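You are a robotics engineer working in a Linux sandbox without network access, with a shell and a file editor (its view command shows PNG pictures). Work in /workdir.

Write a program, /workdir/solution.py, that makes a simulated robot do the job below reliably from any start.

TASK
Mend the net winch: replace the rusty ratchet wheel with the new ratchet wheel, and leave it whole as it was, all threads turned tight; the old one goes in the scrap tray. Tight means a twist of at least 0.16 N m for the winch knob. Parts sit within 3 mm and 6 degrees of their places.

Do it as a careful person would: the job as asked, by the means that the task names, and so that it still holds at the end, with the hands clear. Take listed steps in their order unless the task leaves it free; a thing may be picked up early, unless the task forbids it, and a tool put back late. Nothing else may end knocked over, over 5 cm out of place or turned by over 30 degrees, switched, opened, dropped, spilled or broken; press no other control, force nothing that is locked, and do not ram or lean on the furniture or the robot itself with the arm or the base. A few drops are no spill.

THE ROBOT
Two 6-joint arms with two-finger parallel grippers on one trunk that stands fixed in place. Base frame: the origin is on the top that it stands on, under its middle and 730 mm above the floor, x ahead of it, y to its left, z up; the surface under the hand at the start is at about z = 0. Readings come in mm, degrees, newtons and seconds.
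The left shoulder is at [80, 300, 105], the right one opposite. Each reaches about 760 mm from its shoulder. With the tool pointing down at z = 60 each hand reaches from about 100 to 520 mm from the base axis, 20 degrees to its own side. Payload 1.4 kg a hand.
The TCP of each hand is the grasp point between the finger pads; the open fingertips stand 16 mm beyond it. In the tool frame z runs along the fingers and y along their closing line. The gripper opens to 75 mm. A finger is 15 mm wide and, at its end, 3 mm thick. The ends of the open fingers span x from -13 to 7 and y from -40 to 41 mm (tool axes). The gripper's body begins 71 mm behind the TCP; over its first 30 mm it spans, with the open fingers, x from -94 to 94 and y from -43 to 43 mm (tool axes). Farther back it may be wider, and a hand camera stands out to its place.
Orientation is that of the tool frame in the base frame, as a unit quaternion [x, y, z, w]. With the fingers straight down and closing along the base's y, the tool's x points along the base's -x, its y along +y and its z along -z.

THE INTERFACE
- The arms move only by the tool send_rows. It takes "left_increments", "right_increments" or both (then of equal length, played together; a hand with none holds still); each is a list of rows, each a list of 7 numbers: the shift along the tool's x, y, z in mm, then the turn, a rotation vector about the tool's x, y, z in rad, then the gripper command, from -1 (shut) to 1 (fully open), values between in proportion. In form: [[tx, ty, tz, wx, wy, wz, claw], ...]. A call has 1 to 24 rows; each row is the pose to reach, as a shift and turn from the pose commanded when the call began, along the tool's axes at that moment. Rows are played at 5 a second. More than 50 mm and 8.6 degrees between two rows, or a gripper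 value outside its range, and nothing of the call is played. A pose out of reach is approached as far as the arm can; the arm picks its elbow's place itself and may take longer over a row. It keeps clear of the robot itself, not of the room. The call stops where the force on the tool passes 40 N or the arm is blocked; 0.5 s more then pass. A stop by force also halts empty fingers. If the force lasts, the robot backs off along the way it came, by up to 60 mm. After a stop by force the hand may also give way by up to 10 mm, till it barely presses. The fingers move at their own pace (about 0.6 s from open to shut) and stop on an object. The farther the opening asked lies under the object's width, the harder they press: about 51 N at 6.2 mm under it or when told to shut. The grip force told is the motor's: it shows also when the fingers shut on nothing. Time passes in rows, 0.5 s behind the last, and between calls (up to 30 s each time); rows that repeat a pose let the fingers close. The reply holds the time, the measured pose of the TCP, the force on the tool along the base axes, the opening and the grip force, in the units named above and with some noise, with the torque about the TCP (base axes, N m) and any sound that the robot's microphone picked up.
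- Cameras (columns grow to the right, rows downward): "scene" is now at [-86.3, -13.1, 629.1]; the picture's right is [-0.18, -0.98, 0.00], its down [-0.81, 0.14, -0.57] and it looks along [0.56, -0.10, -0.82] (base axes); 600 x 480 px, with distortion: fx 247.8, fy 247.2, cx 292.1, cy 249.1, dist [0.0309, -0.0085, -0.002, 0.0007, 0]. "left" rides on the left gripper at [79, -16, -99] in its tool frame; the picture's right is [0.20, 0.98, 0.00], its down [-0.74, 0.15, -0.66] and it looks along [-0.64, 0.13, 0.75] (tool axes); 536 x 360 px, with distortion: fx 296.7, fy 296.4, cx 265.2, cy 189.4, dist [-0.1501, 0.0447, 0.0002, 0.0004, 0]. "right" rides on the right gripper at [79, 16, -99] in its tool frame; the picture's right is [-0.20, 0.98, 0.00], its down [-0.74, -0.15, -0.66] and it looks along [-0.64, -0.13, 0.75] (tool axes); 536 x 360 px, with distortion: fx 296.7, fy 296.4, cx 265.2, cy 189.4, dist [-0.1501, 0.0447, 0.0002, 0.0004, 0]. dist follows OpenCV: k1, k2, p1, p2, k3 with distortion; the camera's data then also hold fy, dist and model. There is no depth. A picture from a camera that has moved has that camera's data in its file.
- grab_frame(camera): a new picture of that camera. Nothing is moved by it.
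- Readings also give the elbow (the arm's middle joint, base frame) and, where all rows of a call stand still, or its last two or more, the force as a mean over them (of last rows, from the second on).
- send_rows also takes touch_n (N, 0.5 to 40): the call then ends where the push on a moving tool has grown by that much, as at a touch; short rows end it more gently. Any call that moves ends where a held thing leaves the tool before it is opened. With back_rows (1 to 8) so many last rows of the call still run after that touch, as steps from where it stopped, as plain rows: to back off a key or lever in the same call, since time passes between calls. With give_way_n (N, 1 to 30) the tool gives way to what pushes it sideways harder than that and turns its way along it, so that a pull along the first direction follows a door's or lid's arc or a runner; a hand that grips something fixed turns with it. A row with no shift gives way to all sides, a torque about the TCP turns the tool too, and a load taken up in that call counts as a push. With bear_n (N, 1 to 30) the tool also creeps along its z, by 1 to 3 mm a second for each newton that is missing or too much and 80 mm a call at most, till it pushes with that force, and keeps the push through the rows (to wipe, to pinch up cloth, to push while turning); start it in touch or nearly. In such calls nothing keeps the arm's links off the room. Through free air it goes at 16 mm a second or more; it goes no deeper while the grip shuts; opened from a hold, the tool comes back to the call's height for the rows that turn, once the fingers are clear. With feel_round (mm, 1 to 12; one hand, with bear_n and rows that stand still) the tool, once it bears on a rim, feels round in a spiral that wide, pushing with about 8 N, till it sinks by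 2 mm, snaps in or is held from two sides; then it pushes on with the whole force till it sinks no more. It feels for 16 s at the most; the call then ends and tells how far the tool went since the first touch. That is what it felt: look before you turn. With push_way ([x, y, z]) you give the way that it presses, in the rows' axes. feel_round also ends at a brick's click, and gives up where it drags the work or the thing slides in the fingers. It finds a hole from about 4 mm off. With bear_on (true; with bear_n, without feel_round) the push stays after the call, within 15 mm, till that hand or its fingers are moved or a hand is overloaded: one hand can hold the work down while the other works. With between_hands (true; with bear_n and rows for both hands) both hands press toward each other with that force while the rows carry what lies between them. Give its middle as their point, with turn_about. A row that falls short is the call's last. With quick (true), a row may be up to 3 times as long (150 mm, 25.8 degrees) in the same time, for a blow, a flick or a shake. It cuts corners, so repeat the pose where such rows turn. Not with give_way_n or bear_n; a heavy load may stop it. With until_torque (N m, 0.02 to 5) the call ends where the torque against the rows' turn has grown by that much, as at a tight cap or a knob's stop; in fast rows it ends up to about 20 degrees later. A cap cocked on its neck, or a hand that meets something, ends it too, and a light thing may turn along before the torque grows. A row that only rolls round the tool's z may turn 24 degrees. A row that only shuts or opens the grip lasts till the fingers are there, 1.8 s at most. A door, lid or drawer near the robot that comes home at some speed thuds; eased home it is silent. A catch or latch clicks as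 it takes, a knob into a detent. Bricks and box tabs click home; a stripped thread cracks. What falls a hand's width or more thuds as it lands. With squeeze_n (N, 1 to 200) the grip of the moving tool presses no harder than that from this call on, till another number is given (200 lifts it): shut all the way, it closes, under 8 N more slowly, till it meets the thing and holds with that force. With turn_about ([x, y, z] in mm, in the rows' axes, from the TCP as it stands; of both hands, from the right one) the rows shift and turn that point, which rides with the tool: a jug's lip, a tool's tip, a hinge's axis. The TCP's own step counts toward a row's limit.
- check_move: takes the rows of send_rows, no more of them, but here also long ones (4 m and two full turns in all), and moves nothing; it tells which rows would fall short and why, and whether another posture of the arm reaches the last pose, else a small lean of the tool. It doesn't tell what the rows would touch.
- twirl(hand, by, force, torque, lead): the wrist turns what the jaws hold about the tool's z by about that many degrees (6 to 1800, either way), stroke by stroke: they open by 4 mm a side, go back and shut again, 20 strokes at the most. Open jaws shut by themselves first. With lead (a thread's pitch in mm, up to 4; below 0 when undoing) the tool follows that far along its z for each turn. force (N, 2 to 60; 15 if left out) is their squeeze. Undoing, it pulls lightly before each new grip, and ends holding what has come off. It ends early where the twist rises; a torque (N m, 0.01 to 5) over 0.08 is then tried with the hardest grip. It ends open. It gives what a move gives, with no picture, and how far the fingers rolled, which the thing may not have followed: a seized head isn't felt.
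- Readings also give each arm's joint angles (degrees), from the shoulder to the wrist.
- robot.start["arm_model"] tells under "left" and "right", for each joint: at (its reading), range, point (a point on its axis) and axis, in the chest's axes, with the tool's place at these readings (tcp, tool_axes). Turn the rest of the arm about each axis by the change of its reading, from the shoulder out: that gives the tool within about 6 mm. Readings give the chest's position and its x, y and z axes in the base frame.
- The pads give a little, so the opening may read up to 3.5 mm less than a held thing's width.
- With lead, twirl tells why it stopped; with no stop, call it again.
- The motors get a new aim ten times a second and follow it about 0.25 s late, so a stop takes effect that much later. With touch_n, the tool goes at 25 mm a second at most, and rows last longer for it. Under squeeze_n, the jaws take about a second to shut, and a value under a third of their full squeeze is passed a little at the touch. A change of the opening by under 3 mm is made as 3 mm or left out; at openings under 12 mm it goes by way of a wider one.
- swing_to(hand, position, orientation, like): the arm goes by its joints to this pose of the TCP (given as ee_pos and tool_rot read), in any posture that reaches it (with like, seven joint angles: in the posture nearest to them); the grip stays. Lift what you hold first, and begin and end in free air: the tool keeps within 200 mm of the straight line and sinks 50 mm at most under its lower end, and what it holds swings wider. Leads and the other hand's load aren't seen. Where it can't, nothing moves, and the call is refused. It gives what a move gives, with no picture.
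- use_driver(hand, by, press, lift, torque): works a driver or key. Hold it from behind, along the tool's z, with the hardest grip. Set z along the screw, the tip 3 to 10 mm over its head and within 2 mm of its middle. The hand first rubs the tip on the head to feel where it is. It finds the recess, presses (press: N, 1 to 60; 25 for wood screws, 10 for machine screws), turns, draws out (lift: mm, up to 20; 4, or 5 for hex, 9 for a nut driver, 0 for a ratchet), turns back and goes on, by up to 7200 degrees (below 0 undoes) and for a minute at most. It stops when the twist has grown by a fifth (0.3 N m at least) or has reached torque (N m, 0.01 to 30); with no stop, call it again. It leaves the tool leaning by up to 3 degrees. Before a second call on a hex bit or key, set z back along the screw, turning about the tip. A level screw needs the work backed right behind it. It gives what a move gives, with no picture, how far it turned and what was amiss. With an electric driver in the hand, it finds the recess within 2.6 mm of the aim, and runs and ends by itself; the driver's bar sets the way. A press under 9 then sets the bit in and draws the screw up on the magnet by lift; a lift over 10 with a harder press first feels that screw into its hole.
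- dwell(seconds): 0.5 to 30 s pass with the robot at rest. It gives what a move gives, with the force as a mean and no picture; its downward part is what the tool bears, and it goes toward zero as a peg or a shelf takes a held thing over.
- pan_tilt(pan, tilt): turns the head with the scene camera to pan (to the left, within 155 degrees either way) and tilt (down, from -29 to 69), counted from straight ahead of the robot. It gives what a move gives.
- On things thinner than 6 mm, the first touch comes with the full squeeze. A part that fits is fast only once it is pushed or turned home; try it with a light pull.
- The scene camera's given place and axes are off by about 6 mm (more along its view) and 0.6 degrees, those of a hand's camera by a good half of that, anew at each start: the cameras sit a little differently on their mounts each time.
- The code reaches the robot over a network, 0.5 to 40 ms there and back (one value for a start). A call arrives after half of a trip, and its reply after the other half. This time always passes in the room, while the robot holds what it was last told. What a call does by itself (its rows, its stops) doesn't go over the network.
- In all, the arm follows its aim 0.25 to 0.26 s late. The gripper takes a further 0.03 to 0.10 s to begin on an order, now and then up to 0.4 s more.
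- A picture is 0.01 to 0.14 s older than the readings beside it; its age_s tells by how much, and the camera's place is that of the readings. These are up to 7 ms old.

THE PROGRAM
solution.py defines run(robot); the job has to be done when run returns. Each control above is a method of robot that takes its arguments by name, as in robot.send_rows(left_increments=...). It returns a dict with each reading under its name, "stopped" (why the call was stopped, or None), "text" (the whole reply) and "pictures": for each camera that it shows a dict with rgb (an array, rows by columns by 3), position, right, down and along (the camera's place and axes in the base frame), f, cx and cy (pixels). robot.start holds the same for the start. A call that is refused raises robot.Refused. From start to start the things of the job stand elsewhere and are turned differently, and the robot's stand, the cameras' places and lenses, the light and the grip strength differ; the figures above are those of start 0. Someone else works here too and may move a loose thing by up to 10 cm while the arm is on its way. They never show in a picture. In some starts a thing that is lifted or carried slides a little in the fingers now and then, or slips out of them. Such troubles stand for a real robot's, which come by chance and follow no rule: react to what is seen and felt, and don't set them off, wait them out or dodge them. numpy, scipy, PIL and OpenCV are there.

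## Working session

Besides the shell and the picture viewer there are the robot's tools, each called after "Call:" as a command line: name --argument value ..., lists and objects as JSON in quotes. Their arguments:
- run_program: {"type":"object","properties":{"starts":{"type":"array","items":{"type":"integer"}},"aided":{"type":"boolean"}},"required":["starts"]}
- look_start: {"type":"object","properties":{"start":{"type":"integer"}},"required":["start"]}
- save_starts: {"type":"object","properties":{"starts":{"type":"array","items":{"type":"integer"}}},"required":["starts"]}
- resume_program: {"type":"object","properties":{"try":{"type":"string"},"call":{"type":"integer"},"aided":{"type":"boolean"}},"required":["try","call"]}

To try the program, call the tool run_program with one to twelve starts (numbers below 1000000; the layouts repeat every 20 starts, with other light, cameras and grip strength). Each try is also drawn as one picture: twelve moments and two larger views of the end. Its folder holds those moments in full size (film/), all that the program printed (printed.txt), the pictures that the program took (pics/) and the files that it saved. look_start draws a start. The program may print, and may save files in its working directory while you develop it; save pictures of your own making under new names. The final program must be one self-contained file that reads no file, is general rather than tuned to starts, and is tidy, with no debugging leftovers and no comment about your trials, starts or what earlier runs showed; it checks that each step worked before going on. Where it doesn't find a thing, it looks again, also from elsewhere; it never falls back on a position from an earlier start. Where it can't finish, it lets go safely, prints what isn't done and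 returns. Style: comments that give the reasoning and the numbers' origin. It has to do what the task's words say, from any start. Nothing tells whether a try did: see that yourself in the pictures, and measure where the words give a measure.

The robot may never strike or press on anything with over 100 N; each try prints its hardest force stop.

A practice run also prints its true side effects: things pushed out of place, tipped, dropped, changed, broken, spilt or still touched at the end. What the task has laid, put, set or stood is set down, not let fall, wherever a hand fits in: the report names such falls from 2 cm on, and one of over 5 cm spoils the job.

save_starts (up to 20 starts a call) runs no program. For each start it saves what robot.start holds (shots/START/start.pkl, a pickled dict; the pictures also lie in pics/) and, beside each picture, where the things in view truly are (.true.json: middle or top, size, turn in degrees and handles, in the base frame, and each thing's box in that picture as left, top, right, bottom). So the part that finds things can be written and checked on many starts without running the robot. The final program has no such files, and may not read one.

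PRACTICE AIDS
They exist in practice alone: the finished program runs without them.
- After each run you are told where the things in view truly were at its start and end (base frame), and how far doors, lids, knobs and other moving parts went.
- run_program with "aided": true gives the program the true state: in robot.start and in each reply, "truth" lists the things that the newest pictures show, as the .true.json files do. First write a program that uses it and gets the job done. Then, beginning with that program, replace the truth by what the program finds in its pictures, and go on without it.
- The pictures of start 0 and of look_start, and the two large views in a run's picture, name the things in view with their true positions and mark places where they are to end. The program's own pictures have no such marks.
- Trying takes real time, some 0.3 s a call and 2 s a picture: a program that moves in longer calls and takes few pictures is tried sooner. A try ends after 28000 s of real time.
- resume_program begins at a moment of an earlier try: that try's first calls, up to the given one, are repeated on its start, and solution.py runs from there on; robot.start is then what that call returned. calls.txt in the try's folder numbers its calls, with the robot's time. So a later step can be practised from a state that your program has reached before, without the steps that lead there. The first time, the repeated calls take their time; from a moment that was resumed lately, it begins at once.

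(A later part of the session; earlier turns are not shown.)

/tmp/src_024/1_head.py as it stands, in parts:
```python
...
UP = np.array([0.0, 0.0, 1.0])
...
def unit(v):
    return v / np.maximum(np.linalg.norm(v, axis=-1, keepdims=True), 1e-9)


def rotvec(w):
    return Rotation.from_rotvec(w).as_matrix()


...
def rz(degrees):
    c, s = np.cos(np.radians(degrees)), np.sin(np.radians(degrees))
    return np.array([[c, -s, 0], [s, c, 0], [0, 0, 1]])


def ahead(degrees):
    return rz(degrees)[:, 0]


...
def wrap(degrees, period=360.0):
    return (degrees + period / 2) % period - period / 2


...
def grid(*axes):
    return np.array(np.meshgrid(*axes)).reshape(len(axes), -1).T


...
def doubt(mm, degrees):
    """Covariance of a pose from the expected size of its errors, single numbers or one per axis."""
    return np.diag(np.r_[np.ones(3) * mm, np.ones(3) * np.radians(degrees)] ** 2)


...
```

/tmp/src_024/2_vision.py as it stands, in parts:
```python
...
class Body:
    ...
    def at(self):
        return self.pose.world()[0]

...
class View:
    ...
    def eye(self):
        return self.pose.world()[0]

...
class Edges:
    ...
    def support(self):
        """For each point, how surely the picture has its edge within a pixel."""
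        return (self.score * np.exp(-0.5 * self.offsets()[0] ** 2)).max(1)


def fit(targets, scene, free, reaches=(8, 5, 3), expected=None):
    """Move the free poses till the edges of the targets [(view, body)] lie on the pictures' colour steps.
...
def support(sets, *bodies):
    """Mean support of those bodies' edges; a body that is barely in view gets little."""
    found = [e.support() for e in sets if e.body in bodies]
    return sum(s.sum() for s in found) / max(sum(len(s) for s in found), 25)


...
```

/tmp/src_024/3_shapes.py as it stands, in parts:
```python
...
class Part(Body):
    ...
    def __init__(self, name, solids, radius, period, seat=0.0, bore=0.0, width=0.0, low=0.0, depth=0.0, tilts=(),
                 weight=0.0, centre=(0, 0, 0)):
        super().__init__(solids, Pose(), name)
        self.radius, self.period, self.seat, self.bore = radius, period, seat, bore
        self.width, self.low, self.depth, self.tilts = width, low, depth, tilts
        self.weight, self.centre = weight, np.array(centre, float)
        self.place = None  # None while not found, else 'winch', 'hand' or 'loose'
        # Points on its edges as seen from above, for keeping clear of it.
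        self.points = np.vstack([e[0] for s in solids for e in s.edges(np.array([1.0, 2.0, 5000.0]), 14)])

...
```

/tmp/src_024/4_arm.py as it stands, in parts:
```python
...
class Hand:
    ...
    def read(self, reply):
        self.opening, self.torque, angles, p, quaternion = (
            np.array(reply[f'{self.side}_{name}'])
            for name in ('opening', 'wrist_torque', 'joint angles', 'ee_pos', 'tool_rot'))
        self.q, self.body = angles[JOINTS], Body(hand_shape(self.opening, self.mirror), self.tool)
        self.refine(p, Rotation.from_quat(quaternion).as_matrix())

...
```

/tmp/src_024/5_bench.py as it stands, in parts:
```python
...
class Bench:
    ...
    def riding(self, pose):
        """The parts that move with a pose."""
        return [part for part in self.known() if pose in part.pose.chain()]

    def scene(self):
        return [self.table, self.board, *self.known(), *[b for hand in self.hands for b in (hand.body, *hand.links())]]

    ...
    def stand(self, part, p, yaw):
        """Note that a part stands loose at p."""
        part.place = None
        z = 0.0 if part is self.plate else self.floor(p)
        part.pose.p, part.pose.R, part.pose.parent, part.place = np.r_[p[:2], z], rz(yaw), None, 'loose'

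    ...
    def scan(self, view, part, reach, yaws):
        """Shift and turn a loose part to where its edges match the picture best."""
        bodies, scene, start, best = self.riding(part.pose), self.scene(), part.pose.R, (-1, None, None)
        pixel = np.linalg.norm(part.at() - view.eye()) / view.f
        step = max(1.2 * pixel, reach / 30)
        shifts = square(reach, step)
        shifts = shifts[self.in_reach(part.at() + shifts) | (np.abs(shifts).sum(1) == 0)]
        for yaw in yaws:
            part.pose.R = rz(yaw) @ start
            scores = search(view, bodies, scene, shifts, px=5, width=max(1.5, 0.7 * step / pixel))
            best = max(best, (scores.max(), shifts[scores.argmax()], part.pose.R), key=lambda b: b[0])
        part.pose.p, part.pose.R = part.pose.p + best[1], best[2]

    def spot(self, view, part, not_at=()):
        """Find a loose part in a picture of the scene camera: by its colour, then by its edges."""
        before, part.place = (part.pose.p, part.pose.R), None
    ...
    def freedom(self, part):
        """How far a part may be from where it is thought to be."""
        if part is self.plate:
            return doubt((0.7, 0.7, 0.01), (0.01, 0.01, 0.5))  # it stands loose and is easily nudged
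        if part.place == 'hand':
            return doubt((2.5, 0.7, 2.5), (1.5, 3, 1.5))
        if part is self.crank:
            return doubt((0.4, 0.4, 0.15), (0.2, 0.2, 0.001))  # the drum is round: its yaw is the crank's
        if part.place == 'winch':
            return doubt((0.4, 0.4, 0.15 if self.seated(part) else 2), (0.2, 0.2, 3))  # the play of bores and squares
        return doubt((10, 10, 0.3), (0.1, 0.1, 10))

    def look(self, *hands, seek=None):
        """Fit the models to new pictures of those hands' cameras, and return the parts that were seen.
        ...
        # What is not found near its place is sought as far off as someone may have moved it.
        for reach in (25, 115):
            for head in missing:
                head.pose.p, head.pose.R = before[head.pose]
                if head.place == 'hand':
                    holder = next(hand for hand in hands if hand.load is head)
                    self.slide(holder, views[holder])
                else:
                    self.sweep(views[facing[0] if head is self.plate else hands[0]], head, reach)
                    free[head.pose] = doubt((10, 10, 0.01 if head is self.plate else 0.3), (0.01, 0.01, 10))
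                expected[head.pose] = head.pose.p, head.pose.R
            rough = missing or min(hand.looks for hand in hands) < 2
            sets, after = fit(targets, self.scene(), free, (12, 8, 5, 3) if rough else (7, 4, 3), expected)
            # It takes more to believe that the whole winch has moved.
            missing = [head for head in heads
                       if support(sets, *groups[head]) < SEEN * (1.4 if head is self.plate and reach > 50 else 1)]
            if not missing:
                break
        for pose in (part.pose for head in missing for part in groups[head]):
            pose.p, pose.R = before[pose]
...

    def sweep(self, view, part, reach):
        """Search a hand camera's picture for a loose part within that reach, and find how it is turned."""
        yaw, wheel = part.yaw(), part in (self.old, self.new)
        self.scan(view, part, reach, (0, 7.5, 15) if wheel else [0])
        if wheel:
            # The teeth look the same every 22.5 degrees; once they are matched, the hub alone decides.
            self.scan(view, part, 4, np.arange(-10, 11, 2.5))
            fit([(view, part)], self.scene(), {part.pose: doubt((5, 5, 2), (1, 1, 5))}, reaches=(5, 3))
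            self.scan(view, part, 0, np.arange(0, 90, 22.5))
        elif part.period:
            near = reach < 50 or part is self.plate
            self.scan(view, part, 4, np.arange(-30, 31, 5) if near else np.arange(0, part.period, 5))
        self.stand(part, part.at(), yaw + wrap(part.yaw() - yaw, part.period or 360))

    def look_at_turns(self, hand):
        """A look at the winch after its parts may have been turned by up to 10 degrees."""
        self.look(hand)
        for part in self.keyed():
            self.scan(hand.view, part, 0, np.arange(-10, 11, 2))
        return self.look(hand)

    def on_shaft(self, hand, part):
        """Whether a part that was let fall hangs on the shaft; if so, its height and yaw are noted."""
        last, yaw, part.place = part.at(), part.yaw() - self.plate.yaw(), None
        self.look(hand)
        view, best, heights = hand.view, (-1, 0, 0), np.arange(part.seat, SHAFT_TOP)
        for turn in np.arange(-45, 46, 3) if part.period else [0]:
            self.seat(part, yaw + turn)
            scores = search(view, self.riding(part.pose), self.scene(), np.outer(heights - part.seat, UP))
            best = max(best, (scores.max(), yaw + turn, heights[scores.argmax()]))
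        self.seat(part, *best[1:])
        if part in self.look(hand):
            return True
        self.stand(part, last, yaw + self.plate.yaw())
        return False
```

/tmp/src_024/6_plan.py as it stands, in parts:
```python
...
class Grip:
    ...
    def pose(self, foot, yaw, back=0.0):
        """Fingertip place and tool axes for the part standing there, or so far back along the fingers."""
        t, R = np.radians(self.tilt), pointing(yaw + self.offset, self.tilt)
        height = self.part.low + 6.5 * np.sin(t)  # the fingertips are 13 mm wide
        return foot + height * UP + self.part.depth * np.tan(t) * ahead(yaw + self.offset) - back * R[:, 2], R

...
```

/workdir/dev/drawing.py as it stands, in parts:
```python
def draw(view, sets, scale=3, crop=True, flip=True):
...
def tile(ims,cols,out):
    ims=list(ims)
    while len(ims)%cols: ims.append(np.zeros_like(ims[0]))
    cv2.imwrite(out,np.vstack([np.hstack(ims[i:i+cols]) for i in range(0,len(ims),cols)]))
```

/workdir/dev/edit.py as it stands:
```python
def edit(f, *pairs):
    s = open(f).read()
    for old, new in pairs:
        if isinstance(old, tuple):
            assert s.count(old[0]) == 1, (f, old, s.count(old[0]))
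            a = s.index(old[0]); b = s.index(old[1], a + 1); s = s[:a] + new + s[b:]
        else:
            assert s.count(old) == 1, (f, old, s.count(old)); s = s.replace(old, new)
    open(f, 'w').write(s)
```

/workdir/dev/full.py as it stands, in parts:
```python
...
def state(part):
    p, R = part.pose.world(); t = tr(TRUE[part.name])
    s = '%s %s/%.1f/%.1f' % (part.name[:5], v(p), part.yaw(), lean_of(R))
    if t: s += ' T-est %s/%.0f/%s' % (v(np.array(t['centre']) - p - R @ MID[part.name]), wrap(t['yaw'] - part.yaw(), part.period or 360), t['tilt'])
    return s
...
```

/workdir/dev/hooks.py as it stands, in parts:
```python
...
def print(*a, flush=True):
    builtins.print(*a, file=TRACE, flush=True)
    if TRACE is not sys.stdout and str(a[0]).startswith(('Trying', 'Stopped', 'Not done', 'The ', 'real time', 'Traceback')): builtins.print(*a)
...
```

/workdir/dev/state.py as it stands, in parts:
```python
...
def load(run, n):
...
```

```bash
cd /workdir && cat > /tmp/e.py <<'EOF'
exec(open('dev/edit.py').read())
edit('src/3_shapes.py',
("""        self.place = None  # None while not found, else 'winch', 'hand' or 'loose'
""", """        self.place = None  # None while not found, else 'winch', 'hand' or 'loose'
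        self.fallen = False  # till it is taken up again, a part that fell may lean on something
"""))
edit('src/5_bench.py',
('''        """Shift and turn a loose part to where its edges match the picture best."""''',
 '''        """Shift and turn a part to where its edges match the picture best; returns how well they do."""'''),
("            part.pose.R = rz(yaw) @ start\n", "            part.pose.R = start @ rz(yaw)\n"),
("""        part.pose.p, part.pose.R = part.pose.p + best[1], best[2]

    def spot""", """        part.pose.p, part.pose.R = part.pose.p + best[1], best[2]
        return best[0]

    def spot"""),
("""        return doubt((10, 10, 0.3), (0.1, 0.1, 10))
""", """        return doubt(10, 10) if part.fallen else doubt((10, 10, 0.3), (0.1, 0.1, 10))
"""),
("""                else:
                    self.sweep(views[facing[0] if head is self.plate else hands[0]], head, reach)
                    free[head.pose] = doubt((10, 10, 0.01 if head is self.plate else 0.3), (0.01, 0.01, 10))
""", """                elif head is self.plate:
                    self.sweep(views[facing[0]], head, reach)
                    free[head.pose] = doubt((10, 10, 0.01), (0.01, 0.01, 10))
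                else:
                    self.sweep(views[hands[0]], head, reach)
"""),
(("    def sweep(self", "    def look_at_turns"), '''    def sweep(self, view, part, reach):
        """Search a hand camera's picture for a loose part within that reach, and find how it is turned."""
        yaw = part.yaw()
        if part.fallen:
            self.match_fallen(view, part, reach)
        else:
            self.match(view, part, reach)
            self.stand(part, part.at(), part.yaw())
        turn = part.yaw() - yaw
        part.pose.R = part.pose.R @ rz(wrap(turn, part.period or 360) - turn)

    def match(self, view, part, reach):
        wheel = part in (self.old, self.new)
        self.scan(view, part, reach, (0, 7.5, 15) if wheel else [0])
        if wheel:
            # The teeth look the same every 22.5 degrees; once they are matched, the hub alone decides.
            self.scan(view, part, 4, np.arange(-10, 11, 2.5))
            free = self.freedom(part) if part.fallen else doubt((5, 5, 2), (1, 1, 5))
            fit([(view, part)], self.scene(), {part.pose: free}, reaches=(5, 3))
            self.scan(view, part, 0, np.arange(0, 90, 22.5))
        elif part.period:
            near = reach < 50 and not part.fallen or part is self.plate
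            self.scan(view, part, 4, np.arange(-30, 31, 5) if near else np.arange(0, part.period, 5))

    def match_fallen(self, view, part, reach):
        """Try the part leaning every way, one edge on the ground, and keep the best fit of the likeliest tries."""
        p, yaw, bodies = part.at(), part.yaw(), self.riding(part.pose)
        tries, best = [(1.0, part.pose.p, part.pose.R)], (-1, None, None)
        for lean, way in [(0, 0), *grid(np.radians([13, 26, 39]), np.arange(0, 360, 30))]:
            self.stand(part, p, yaw)
            part.pose.p[2] += part.radius * np.sin(lean)
            part.pose.R = rotvec(lean * ahead(way)) @ part.pose.R
            tries.append((self.scan(view, part, max(reach, 75), [0]), part.pose.p, part.pose.R))
        for _, part.pose.p, part.pose.R in sorted(tries, key=lambda t: -t[0])[:8]:
            self.match(view, part, 8)
            sets, _ = fit([(view, body) for body in bodies], self.scene(), {part.pose: self.freedom(part)})
            best = max(best, (support(sets, *bodies), part.pose.p, part.pose.R), key=lambda b: b[0])
        _, part.pose.p, part.pose.R = best

'''))
EOF
python /tmp/e.py && cat > dev/t_lean.py <<'EOF'
exec(open('/workdir/dev/state.py').read())
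say = lambda *a: builtins.print(*a)
ims = []
def snap(tag, view, sets): ims.append(draw(view, sets, 1, crop=False))
for run, ns in (('024_start61', (90, 96, 102, 107, 110, 113, 118, 121)), ('024_start77', (77, 83, 84))):
    for n in ns:
        bench, hands, seek = load(run, n); seek.fallen = True
        builtins.print(run, n); bench.look(*hands, seek=seek)
tile(ims, 3, '/workdir/pics/m.png')
EOF
python dev/t_lean.py | grep -v "  winch"
```

```text
024_start61 90
LOOK l d(0.0 -0.0 0.3) r(0.0 -0.1 -0.0) rusty:0.55 cpu 8.2
        rusty (267.0 36.0 26.6)/-64.1/25.0 T-est (2.0 -4.6 -0.0)/0/24
024_start61 96
LOOK l d(-1.4 -0.7 0.5) r(-0.2 0.1 -0.1) winch:0.63 rusty:0.53 cpu 7.0
        rusty (264.4 32.8 27.7)/21.1/24.6 T-est (4.6 -1.5 -1.1)/5/24
024_start61 102
LOOK l d(-0.4 -0.2 0.4) r(0.0 -0.1 -0.0) winch:0.65 rusty:0.52 cpu 6.8
        rusty (264.6 32.5 27.4)/21.2/24.5 T-est (4.4 -1.1 -0.9)/5/24
024_start61 107
LOOK r d(0.4 0.1 0.3) r(-0.0 -0.0 0.1) rusty:0.25 cpu 12.7
        rusty (384.5 -239.0 36.3)/-24.0/37.3 T-est (-120.9 269.3 -8.5)/-40/24
024_start61 110
LOOK r d(0.4 0.5 0.8) r(0.1 -0.1 -0.1) winch:0.60 ~rusty:0.00 cpu 11.5
        rusty (216.6 -125.9 11.0)/13.8/0.0 T-est (52.4 152.9 14.6)/12/24
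024_start61 113
LOOK r d(-1.2 1.1 -0.2) r(0.0 0.2 0.2) winch:0.60 rusty:0.33 cpu 9.0
        rusty (411.4 -58.2 38.9)/21.3/35.2 T-est (-148.4 85.3 -11.4)/5/24
024_start61 118
LOOK l d(-0.1 -0.1 0.4) r(0.0 -0.1 0.0) rusty:0.54 cpu 7.0
        rusty (263.6 32.5 27.4)/21.3/24.4 T-est (5.3 -1.3 -0.8)/5/24
024_start61 121
LOOK l d(-0.8 -0.8 1.0) r(-0.1 -0.2 -0.3) winch:0.57 rusty:0.56 cpu 9.9
        rusty (264.0 34.3 29.2)/21.8/24.9 T-est (5.0 -2.9 -2.6)/4/24
024_start77 77
LOOK l d(-0.2 -1.7 0.9) r(-0.5 -0.3 -0.2) winch:0.48 rusty:0.29 cpu 7.1
        rusty (332.6 219.4 32.5)/-81.7/41.3 T-est (-85.5 -77.8 -9.3)/-16/15
024_start77 83
LOOK l d(-1.4 0.5 -0.4) r(-0.0 0.2 0.1) winch:0.50 rusty:0.48 cpu 7.0
        rusty (271.1 135.6 21.9)/-6.3/15.8 T-est (-14.4 4.6 -0.9)/-2/15
024_start77 84
LOOK l d(0.3 0.1 0.3) r(-0.0 -0.1 0.1) winch:0.50 rusty:0.49 cpu 6.8
        rusty (269.9 136.6 23.1)/-6.3/15.2 T-est (-13.3 3.6 -2.1)/-2/15
```

View /workdir/pics/m.png

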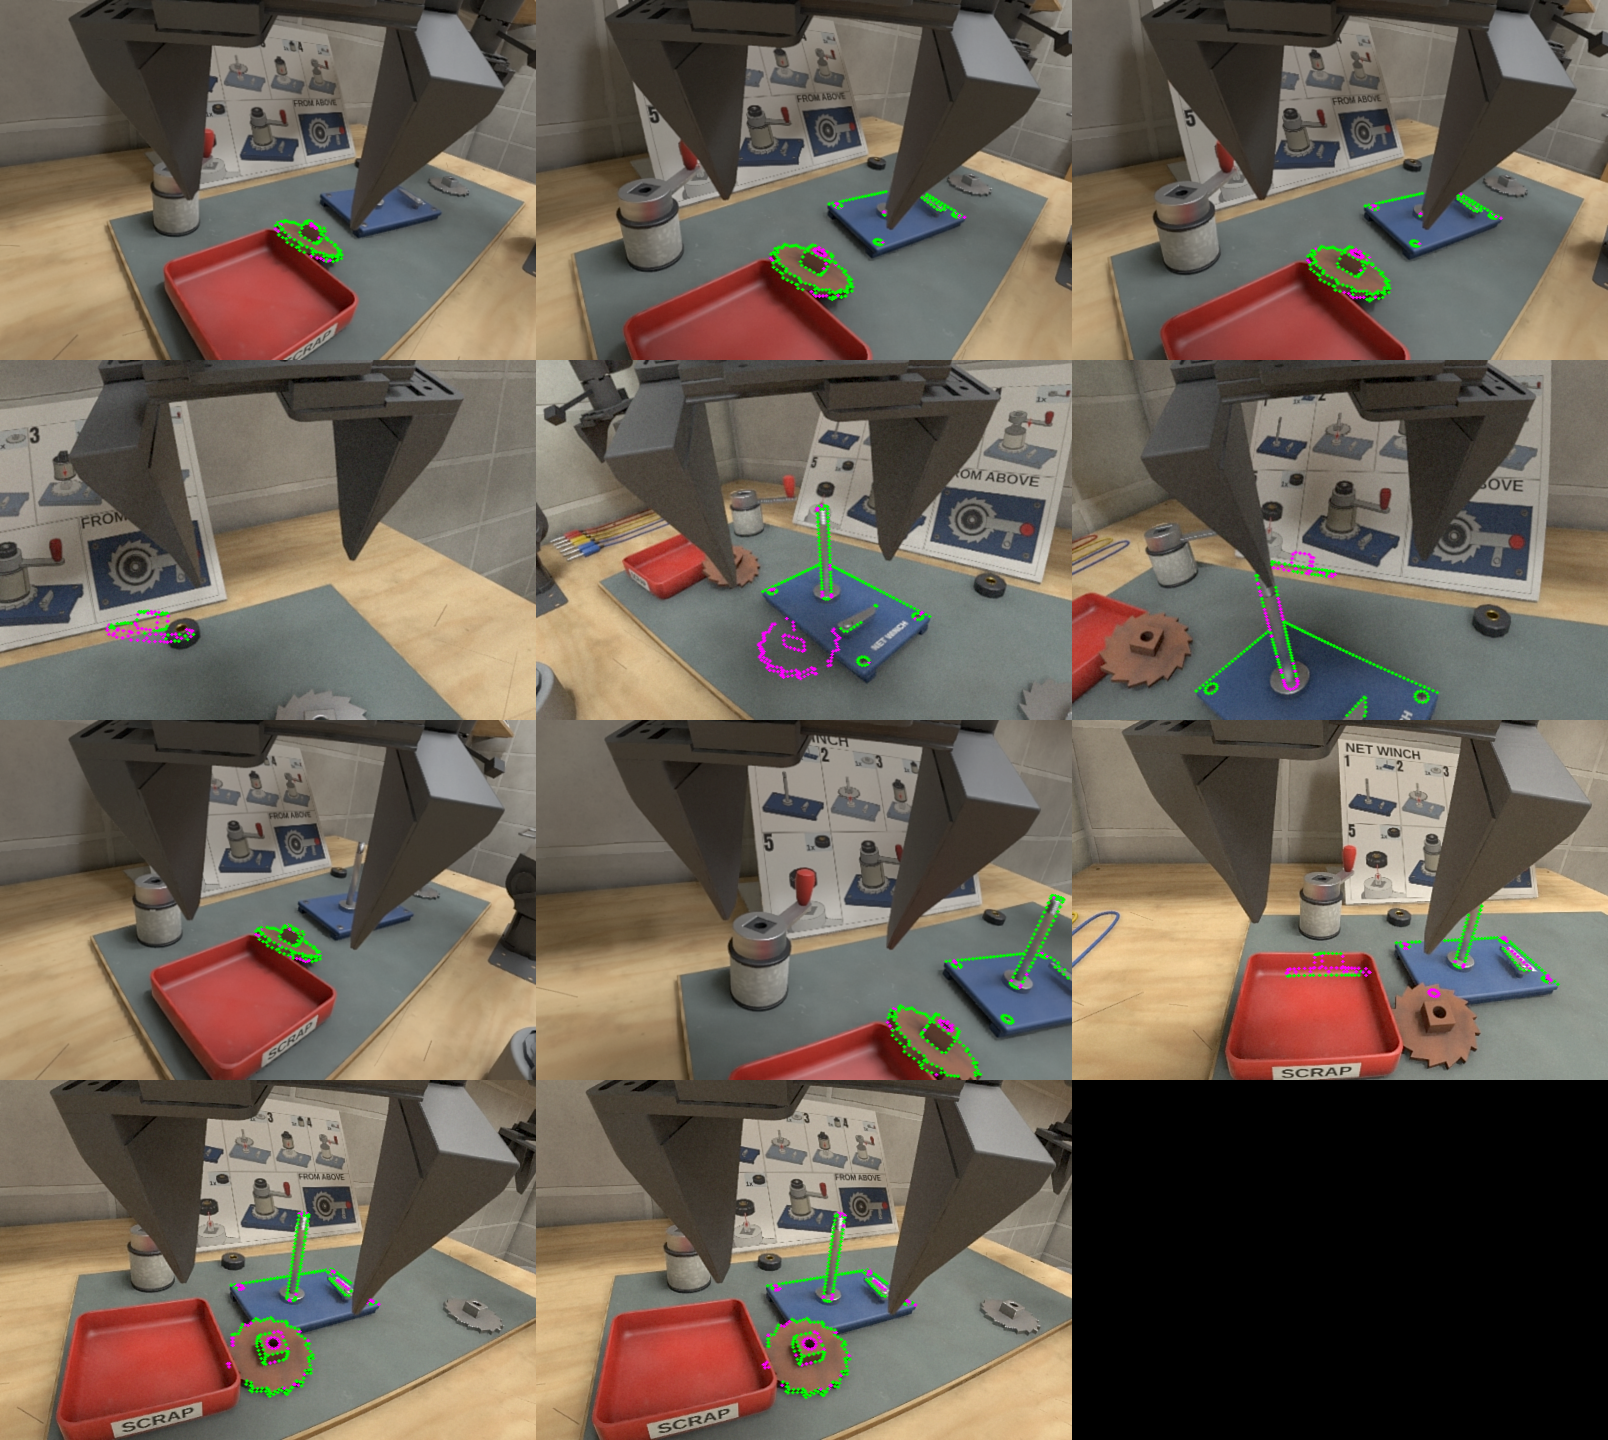

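```bash
cd /workdir && cat > /tmp/e.py <<'EOF'
exec(open('dev/edit.py').read())
edit('src/5_bench.py',
("""            tries.append((self.scan(view, part, max(reach, 75), [0]), part.pose.p, part.pose.R))
""", """            if unit(view.eye() - p) @ part.pose.R[:, 2] > 0.3:  # seen edge-on, it would match any straight edge
                tries.append((self.scan(view, part, max(reach, 75), [0]), part.pose.p, part.pose.R))
"""))
EOF
python /tmp/e.py && (python dev/t_lean.py | grep -v "  winch" > /tmp/lean.txt & python dev/vreg.py; wait; cat /tmp/lean.txt)
```

```text
unseen 018_start11 214 knob loose 0.0 [222]
unseen 018_start15 124 winch loose 0.08 [334]
unseen 018_start15 303 rusty wheel loose 0.01 [284]
unseen 018_start15 309 rusty wheel loose 0.0 [227]
unseen 018_start15 317 rusty wheel loose 0.0 [412]
unseen 018_start19 108 new wheel loose 0.0 [288]
unseen 018_start19 114 new wheel loose 0.03 [289]
unseen 018_start19 117 new wheel loose 0.06 [267]
unseen 018_start19 124 new wheel loose 0.04 [292]
unseen 024_start61 90 rusty wheel loose 0.0 [436]
unseen 024_start61 96 rusty wheel loose 0.06 [373]
unseen 024_start61 102 rusty wheel loose 0.05 [373]
unseen 024_start61 107 rusty wheel loose 0.0 [278]
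unseen 024_start61 110 rusty wheel loose 0.0 [318]
unseen 024_start61 113 rusty wheel loose 0.0 [228]
unseen 024_start61 118 rusty wheel loose 0.01 [450]
unseen 024_start61 121 rusty wheel loose 0.01 [367]
unseen 024_start77 77 rusty wheel loose 0.0 [338]
('crank', 'winch') 358 [0.29 0.39 0.45 0.47 0.53]
('drum', 'hand') 45 [0.41 0.62 0.64 0.66 0.71]
('drum', 'loose') 41 [0.67 0.69 0.73 0.76 0.81]
('drum', 'winch') 277 [0.56 0.62 0.66 0.69 0.75]
('knob', 'hand') 34 [0.52 0.54 0.59 0.62 0.7 ]
('knob', 'loose') 44 [0.   0.61 0.66 0.7  0.82]
('knob', 'winch') 186 [0.07 0.39 0.5  0.55 0.63]
('new wheel', 'hand') 30 [0.39 0.39 0.41 0.44 0.49]
('new wheel', 'loose') 34 [0.   0.04 0.4  0.42 0.49]
('new wheel', 'winch') 180 [0.34 0.39 0.45 0.47 0.52]
('rusty wheel', 'hand') 27 [0.4  0.43 0.46 0.48 0.55]
('rusty wheel', 'loose') 16 [0.   0.   0.   0.06 0.29]
('rusty wheel', 'tray') 28 [0.   0.   0.37 0.44 0.48]
('rusty wheel', 'winch') 171 [0.37 0.41 0.48 0.54 0.74]
('scrap tray', 'loose') 12 [0.39 0.42 0.49 0.58 0.72]
('winch', 'loose') 432 [0.08 0.46 0.54 0.6  0.79]
024_start61 90
LOOK l d(0.0 -0.0 0.3) r(0.0 -0.1 -0.0) rusty:0.55 cpu 5.9
        rusty (267.0 36.0 26.6)/-64.1/25.0 T-est (2.0 -4.6 -0.0)/0/24
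024_start61 96
LOOK l d(-1.4 -0.7 0.5) r(-0.2 0.1 -0.1) winch:0.63 rusty:0.53 cpu 5.4
        rusty (264.4 32.8 27.7)/21.1/24.6 T-est (4.6 -1.4 -1.1)/5/24
024_start61 102
LOOK l d(-0.4 -0.2 0.4) r(0.0 -0.1 -0.0) winch:0.65 rusty:0.52 cpu 5.5
        rusty (264.6 32.4 27.4)/21.2/24.5 T-est (4.4 -1.1 -0.8)/5/24
024_start61 107
LOOK r d(0.6 0.2 0.3) r(-0.0 -0.0 0.1) rusty:0.36 cpu 10.8
        rusty (398.2 -263.3 39.0)/9.9/33.9 T-est (-135.0 290.4 -11.6)/16/24
024_start61 110
LOOK r d(0.3 0.4 0.8) r(0.2 -0.1 -0.1) winch:0.61 ~rusty:0.00 cpu 10.2
        rusty (216.6 -125.9 11.0)/13.8/0.0 T-est (52.4 152.9 14.6)/12/24
024_start61 113
LOOK r d(-1.2 1.2 -0.2) r(0.0 0.2 0.3) winch:0.60 rusty:0.42 cpu 8.8
        rusty (417.0 -144.9 37.5)/17.7/36.2 T-est (-154.1 172.0 -9.9)/8/24
024_start61 118
LOOK l d(-0.1 -0.2 0.4) r(0.0 -0.1 0.0) rusty:0.54 cpu 6.2
        rusty (263.9 32.2 27.0)/21.4/24.3 T-est (5.0 -0.9 -0.5)/5/24
024_start61 121
LOOK l d(-0.8 -0.8 1.0) r(-0.1 -0.2 -0.3) winch:0.57 rusty:0.37 cpu 5.7
        rusty (401.4 109.9 39.5)/4.1/35.0 T-est (-138.0 -84.8 -12.1)/22/24
024_start77 77
LOOK l d(-0.1 -1.7 0.9) r(-0.5 -0.3 -0.2) winch:0.52 rusty:0.48 cpu 6.1
        rusty (271.0 136.6 22.4)/-97.3/15.3 T-est (-14.4 3.6 -1.4)/-1/15
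024_start77 83
LOOK l d(-1.4 0.5 -0.4) r(-0.0 0.2 0.1) winch:0.50 rusty:0.48 cpu 5.9
        rusty (271.1 135.6 21.9)/-6.3/15.8 T-est (-14.4 4.6 -0.9)/-2/15
024_start77 84
LOOK l d(0.3 0.1 0.3) r(-0.0 -0.1 0.1) winch:0.50 rusty:0.49 cpu 6.0
        rusty (269.9 136.6 23.1)/-6.3/15.2 T-est (-13.3 3.6 -2.1)/-2/15
```

View /workdir/pics/m.png

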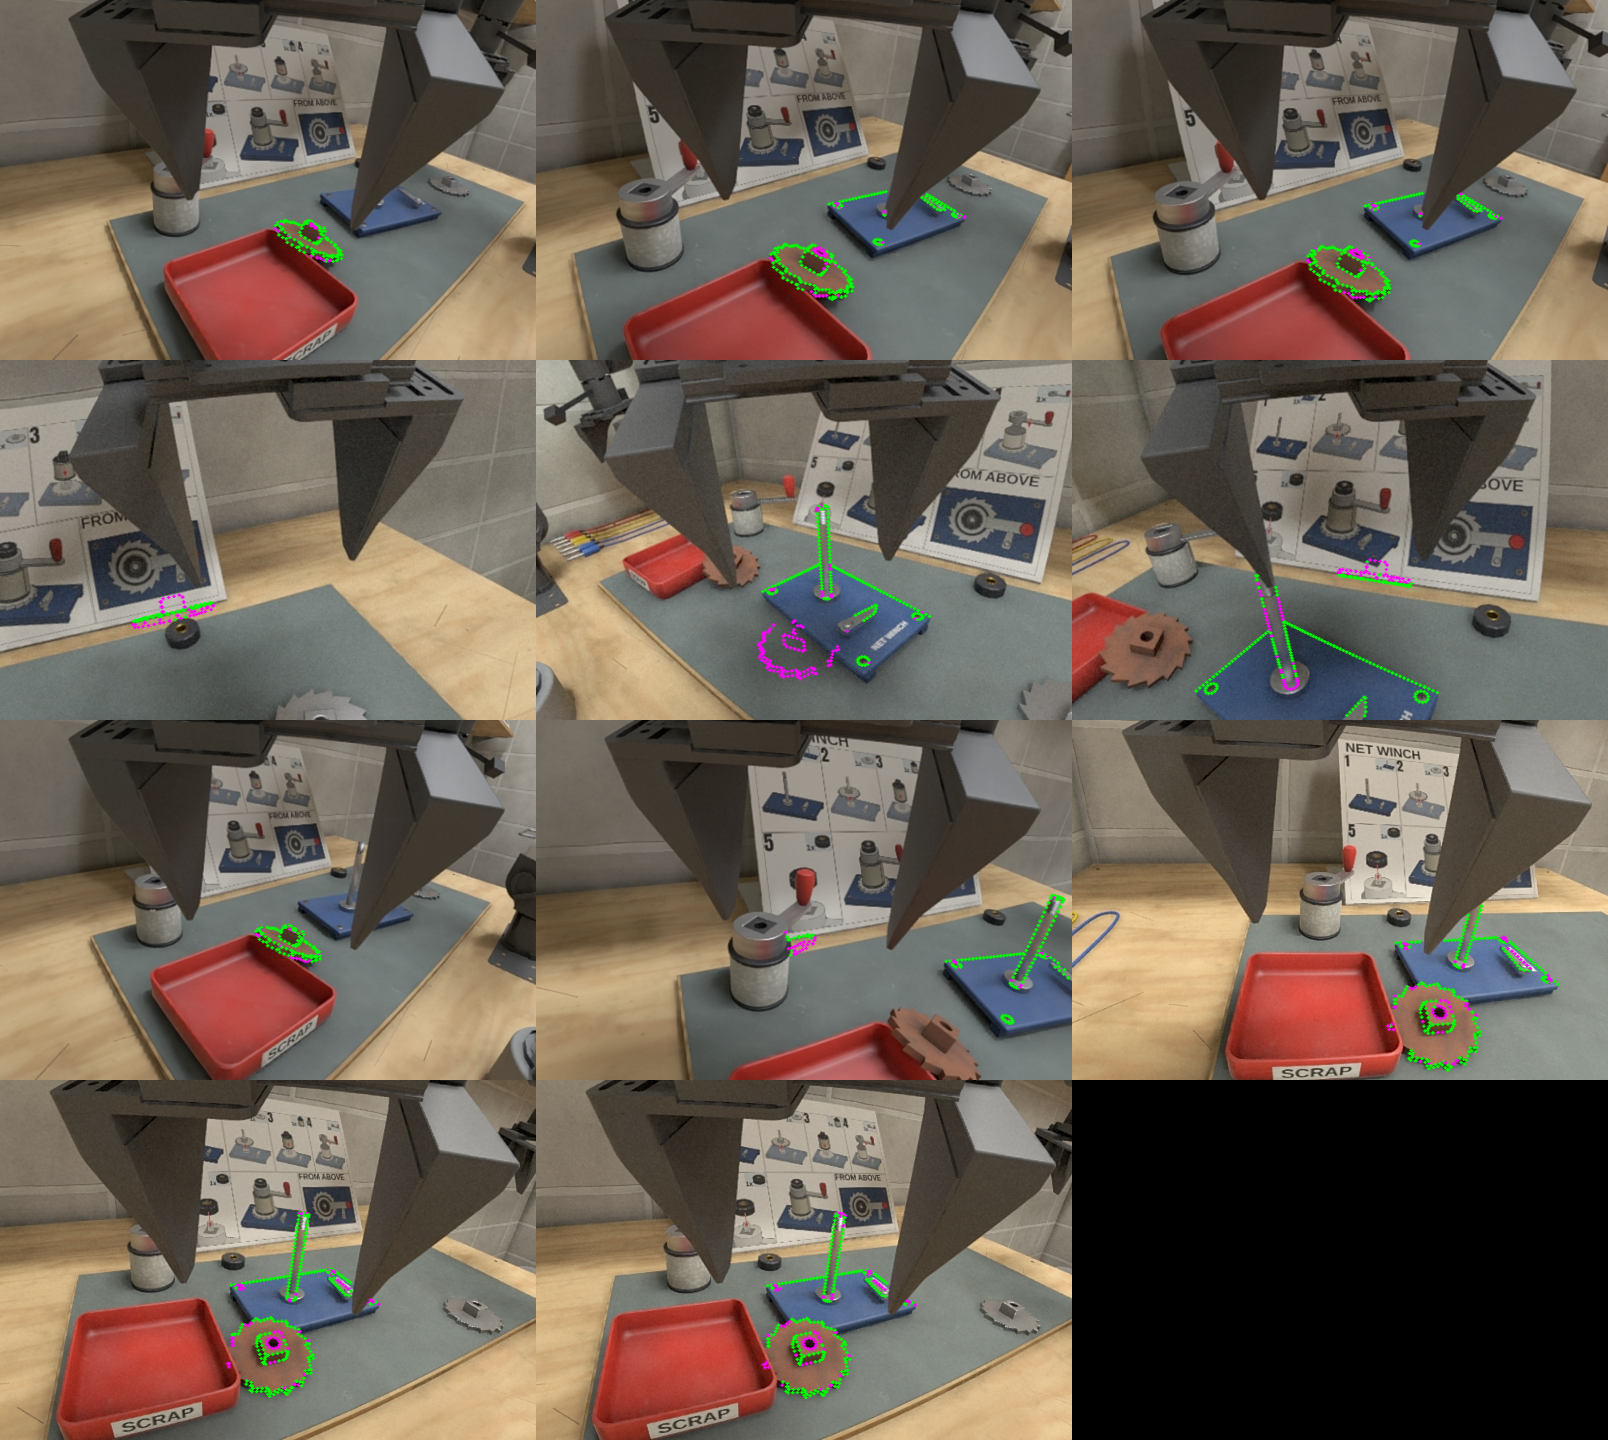

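```bash
cd /workdir && cat > /tmp/e.py <<'EOF'
exec(open('dev/edit.py').read())
edit('src/5_bench.py',
(("    def match_fallen(self", "    def look_at_turns"), '''    def match_fallen(self, view, part, reach):
        """Try the part leaning every way, one edge on the ground, and keep the best fit of the likeliest tries."""
        pose, p, yaw, bodies = part.pose, part.at(), part.yaw(), self.riding(part.pose)
        tries, best = [(1.0, pose.p, pose.R)], (0, pose.p, pose.R)

        def rated(score):  # seen edge-on, a flat part would match any straight edge
            return score * (unit(view.eye() - pose.p) @ pose.R[:, 2] > 0.25), pose.p, pose.R

        for lean, way in [(0, 0), *grid(np.radians([13, 26, 39]), np.arange(0, 360, 30))]:
            self.stand(part, p, yaw)
            pose.p, pose.R = pose.p + part.radius * np.sin(lean) * UP, rotvec(lean * ahead(way)) @ pose.R
            tries.append(rated(self.scan(view, part, max(reach, 75), [0])))
        for _, pose.p, pose.R in sorted(tries, key=lambda t: -t[0])[:8]:
            self.match(view, part, 8)
            sets, _ = fit([(view, body) for body in bodies], self.scene(), {pose: self.freedom(part)})
            best = max(best, rated(support(sets, *bodies)), key=lambda b: b[0])
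        _, pose.p, pose.R = best

'''))
EOF
python /tmp/e.py && python dev/t_lean.py | grep -v "  winch"
```

```text
024_start61 90
LOOK l d(0.0 -0.0 0.3) r(0.0 -0.1 -0.0) rusty:0.55 cpu 8.2
        rusty (267.0 36.0 26.6)/-64.1/25.0 T-est (2.0 -4.6 -0.0)/0/24
024_start61 96
LOOK l d(-1.4 -0.7 0.5) r(-0.2 0.1 -0.1) winch:0.63 rusty:0.53 cpu 7.5
        rusty (264.4 32.8 27.7)/21.1/24.6 T-est (4.6 -1.4 -1.1)/5/24
024_start61 102
LOOK l d(-0.4 -0.2 0.4) r(0.0 -0.1 -0.0) winch:0.65 rusty:0.52 cpu 7.5
        rusty (264.6 32.4 27.4)/21.2/24.5 T-est (4.4 -1.1 -0.8)/5/24
024_start61 107
LOOK r d(0.3 0.2 0.3) r(-0.0 -0.0 0.1) ~rusty:0.01 cpu 14.3
        rusty (355.4 -346.7 11.0)/13.8/0.0 T-est (-86.4 373.7 14.6)/12/24
024_start61 110
LOOK r d(0.3 0.4 0.8) r(0.2 -0.1 -0.1) winch:0.61 ~rusty:0.00 cpu 12.9
        rusty (216.6 -125.9 11.0)/13.8/0.0 T-est (52.4 152.9 14.6)/12/24
024_start61 113
LOOK r d(-1.2 1.1 -0.2) r(0.0 0.2 0.3) winch:0.60 ~rusty:0.00 cpu 10.4
        rusty (356.6 -126.7 11.0)/13.8/0.0 T-est (-87.6 153.7 14.6)/12/24
024_start61 118
LOOK l d(-0.1 -0.2 0.4) r(0.0 -0.1 0.0) ~rusty:0.01 cpu 14.5
        rusty (217.8 94.1 15.0)/13.8/0.0 T-est (51.2 -67.1 10.6)/12/24
024_start61 121
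LOOK l d(-0.8 -0.8 1.0) r(-0.1 -0.2 -0.3) winch:0.57 rusty:0.56 cpu 11.1
        rusty (264.0 34.3 29.2)/21.8/24.9 T-est (5.0 -2.9 -2.6)/4/24
024_start77 77
LOOK l d(-0.1 -1.7 0.9) r(-0.5 -0.3 -0.2) winch:0.52 rusty:0.48 cpu 7.6
        rusty (271.0 136.6 22.4)/-97.3/15.3 T-est (-14.4 3.6 -1.4)/-1/15
024_start77 83
LOOK l d(-1.4 0.5 -0.4) r(-0.0 0.2 0.1) winch:0.50 rusty:0.48 cpu 7.4
        rusty (271.1 135.6 21.9)/-6.3/15.8 T-est (-14.4 4.6 -0.9)/-2/15
024_start77 84
LOOK l d(0.3 0.1 0.3) r(-0.0 -0.1 0.1) winch:0.50 rusty:0.49 cpu 7.3
        rusty (269.9 136.6 23.1)/-6.3/15.2 T-est (-13.3 3.6 -2.1)/-2/15
```

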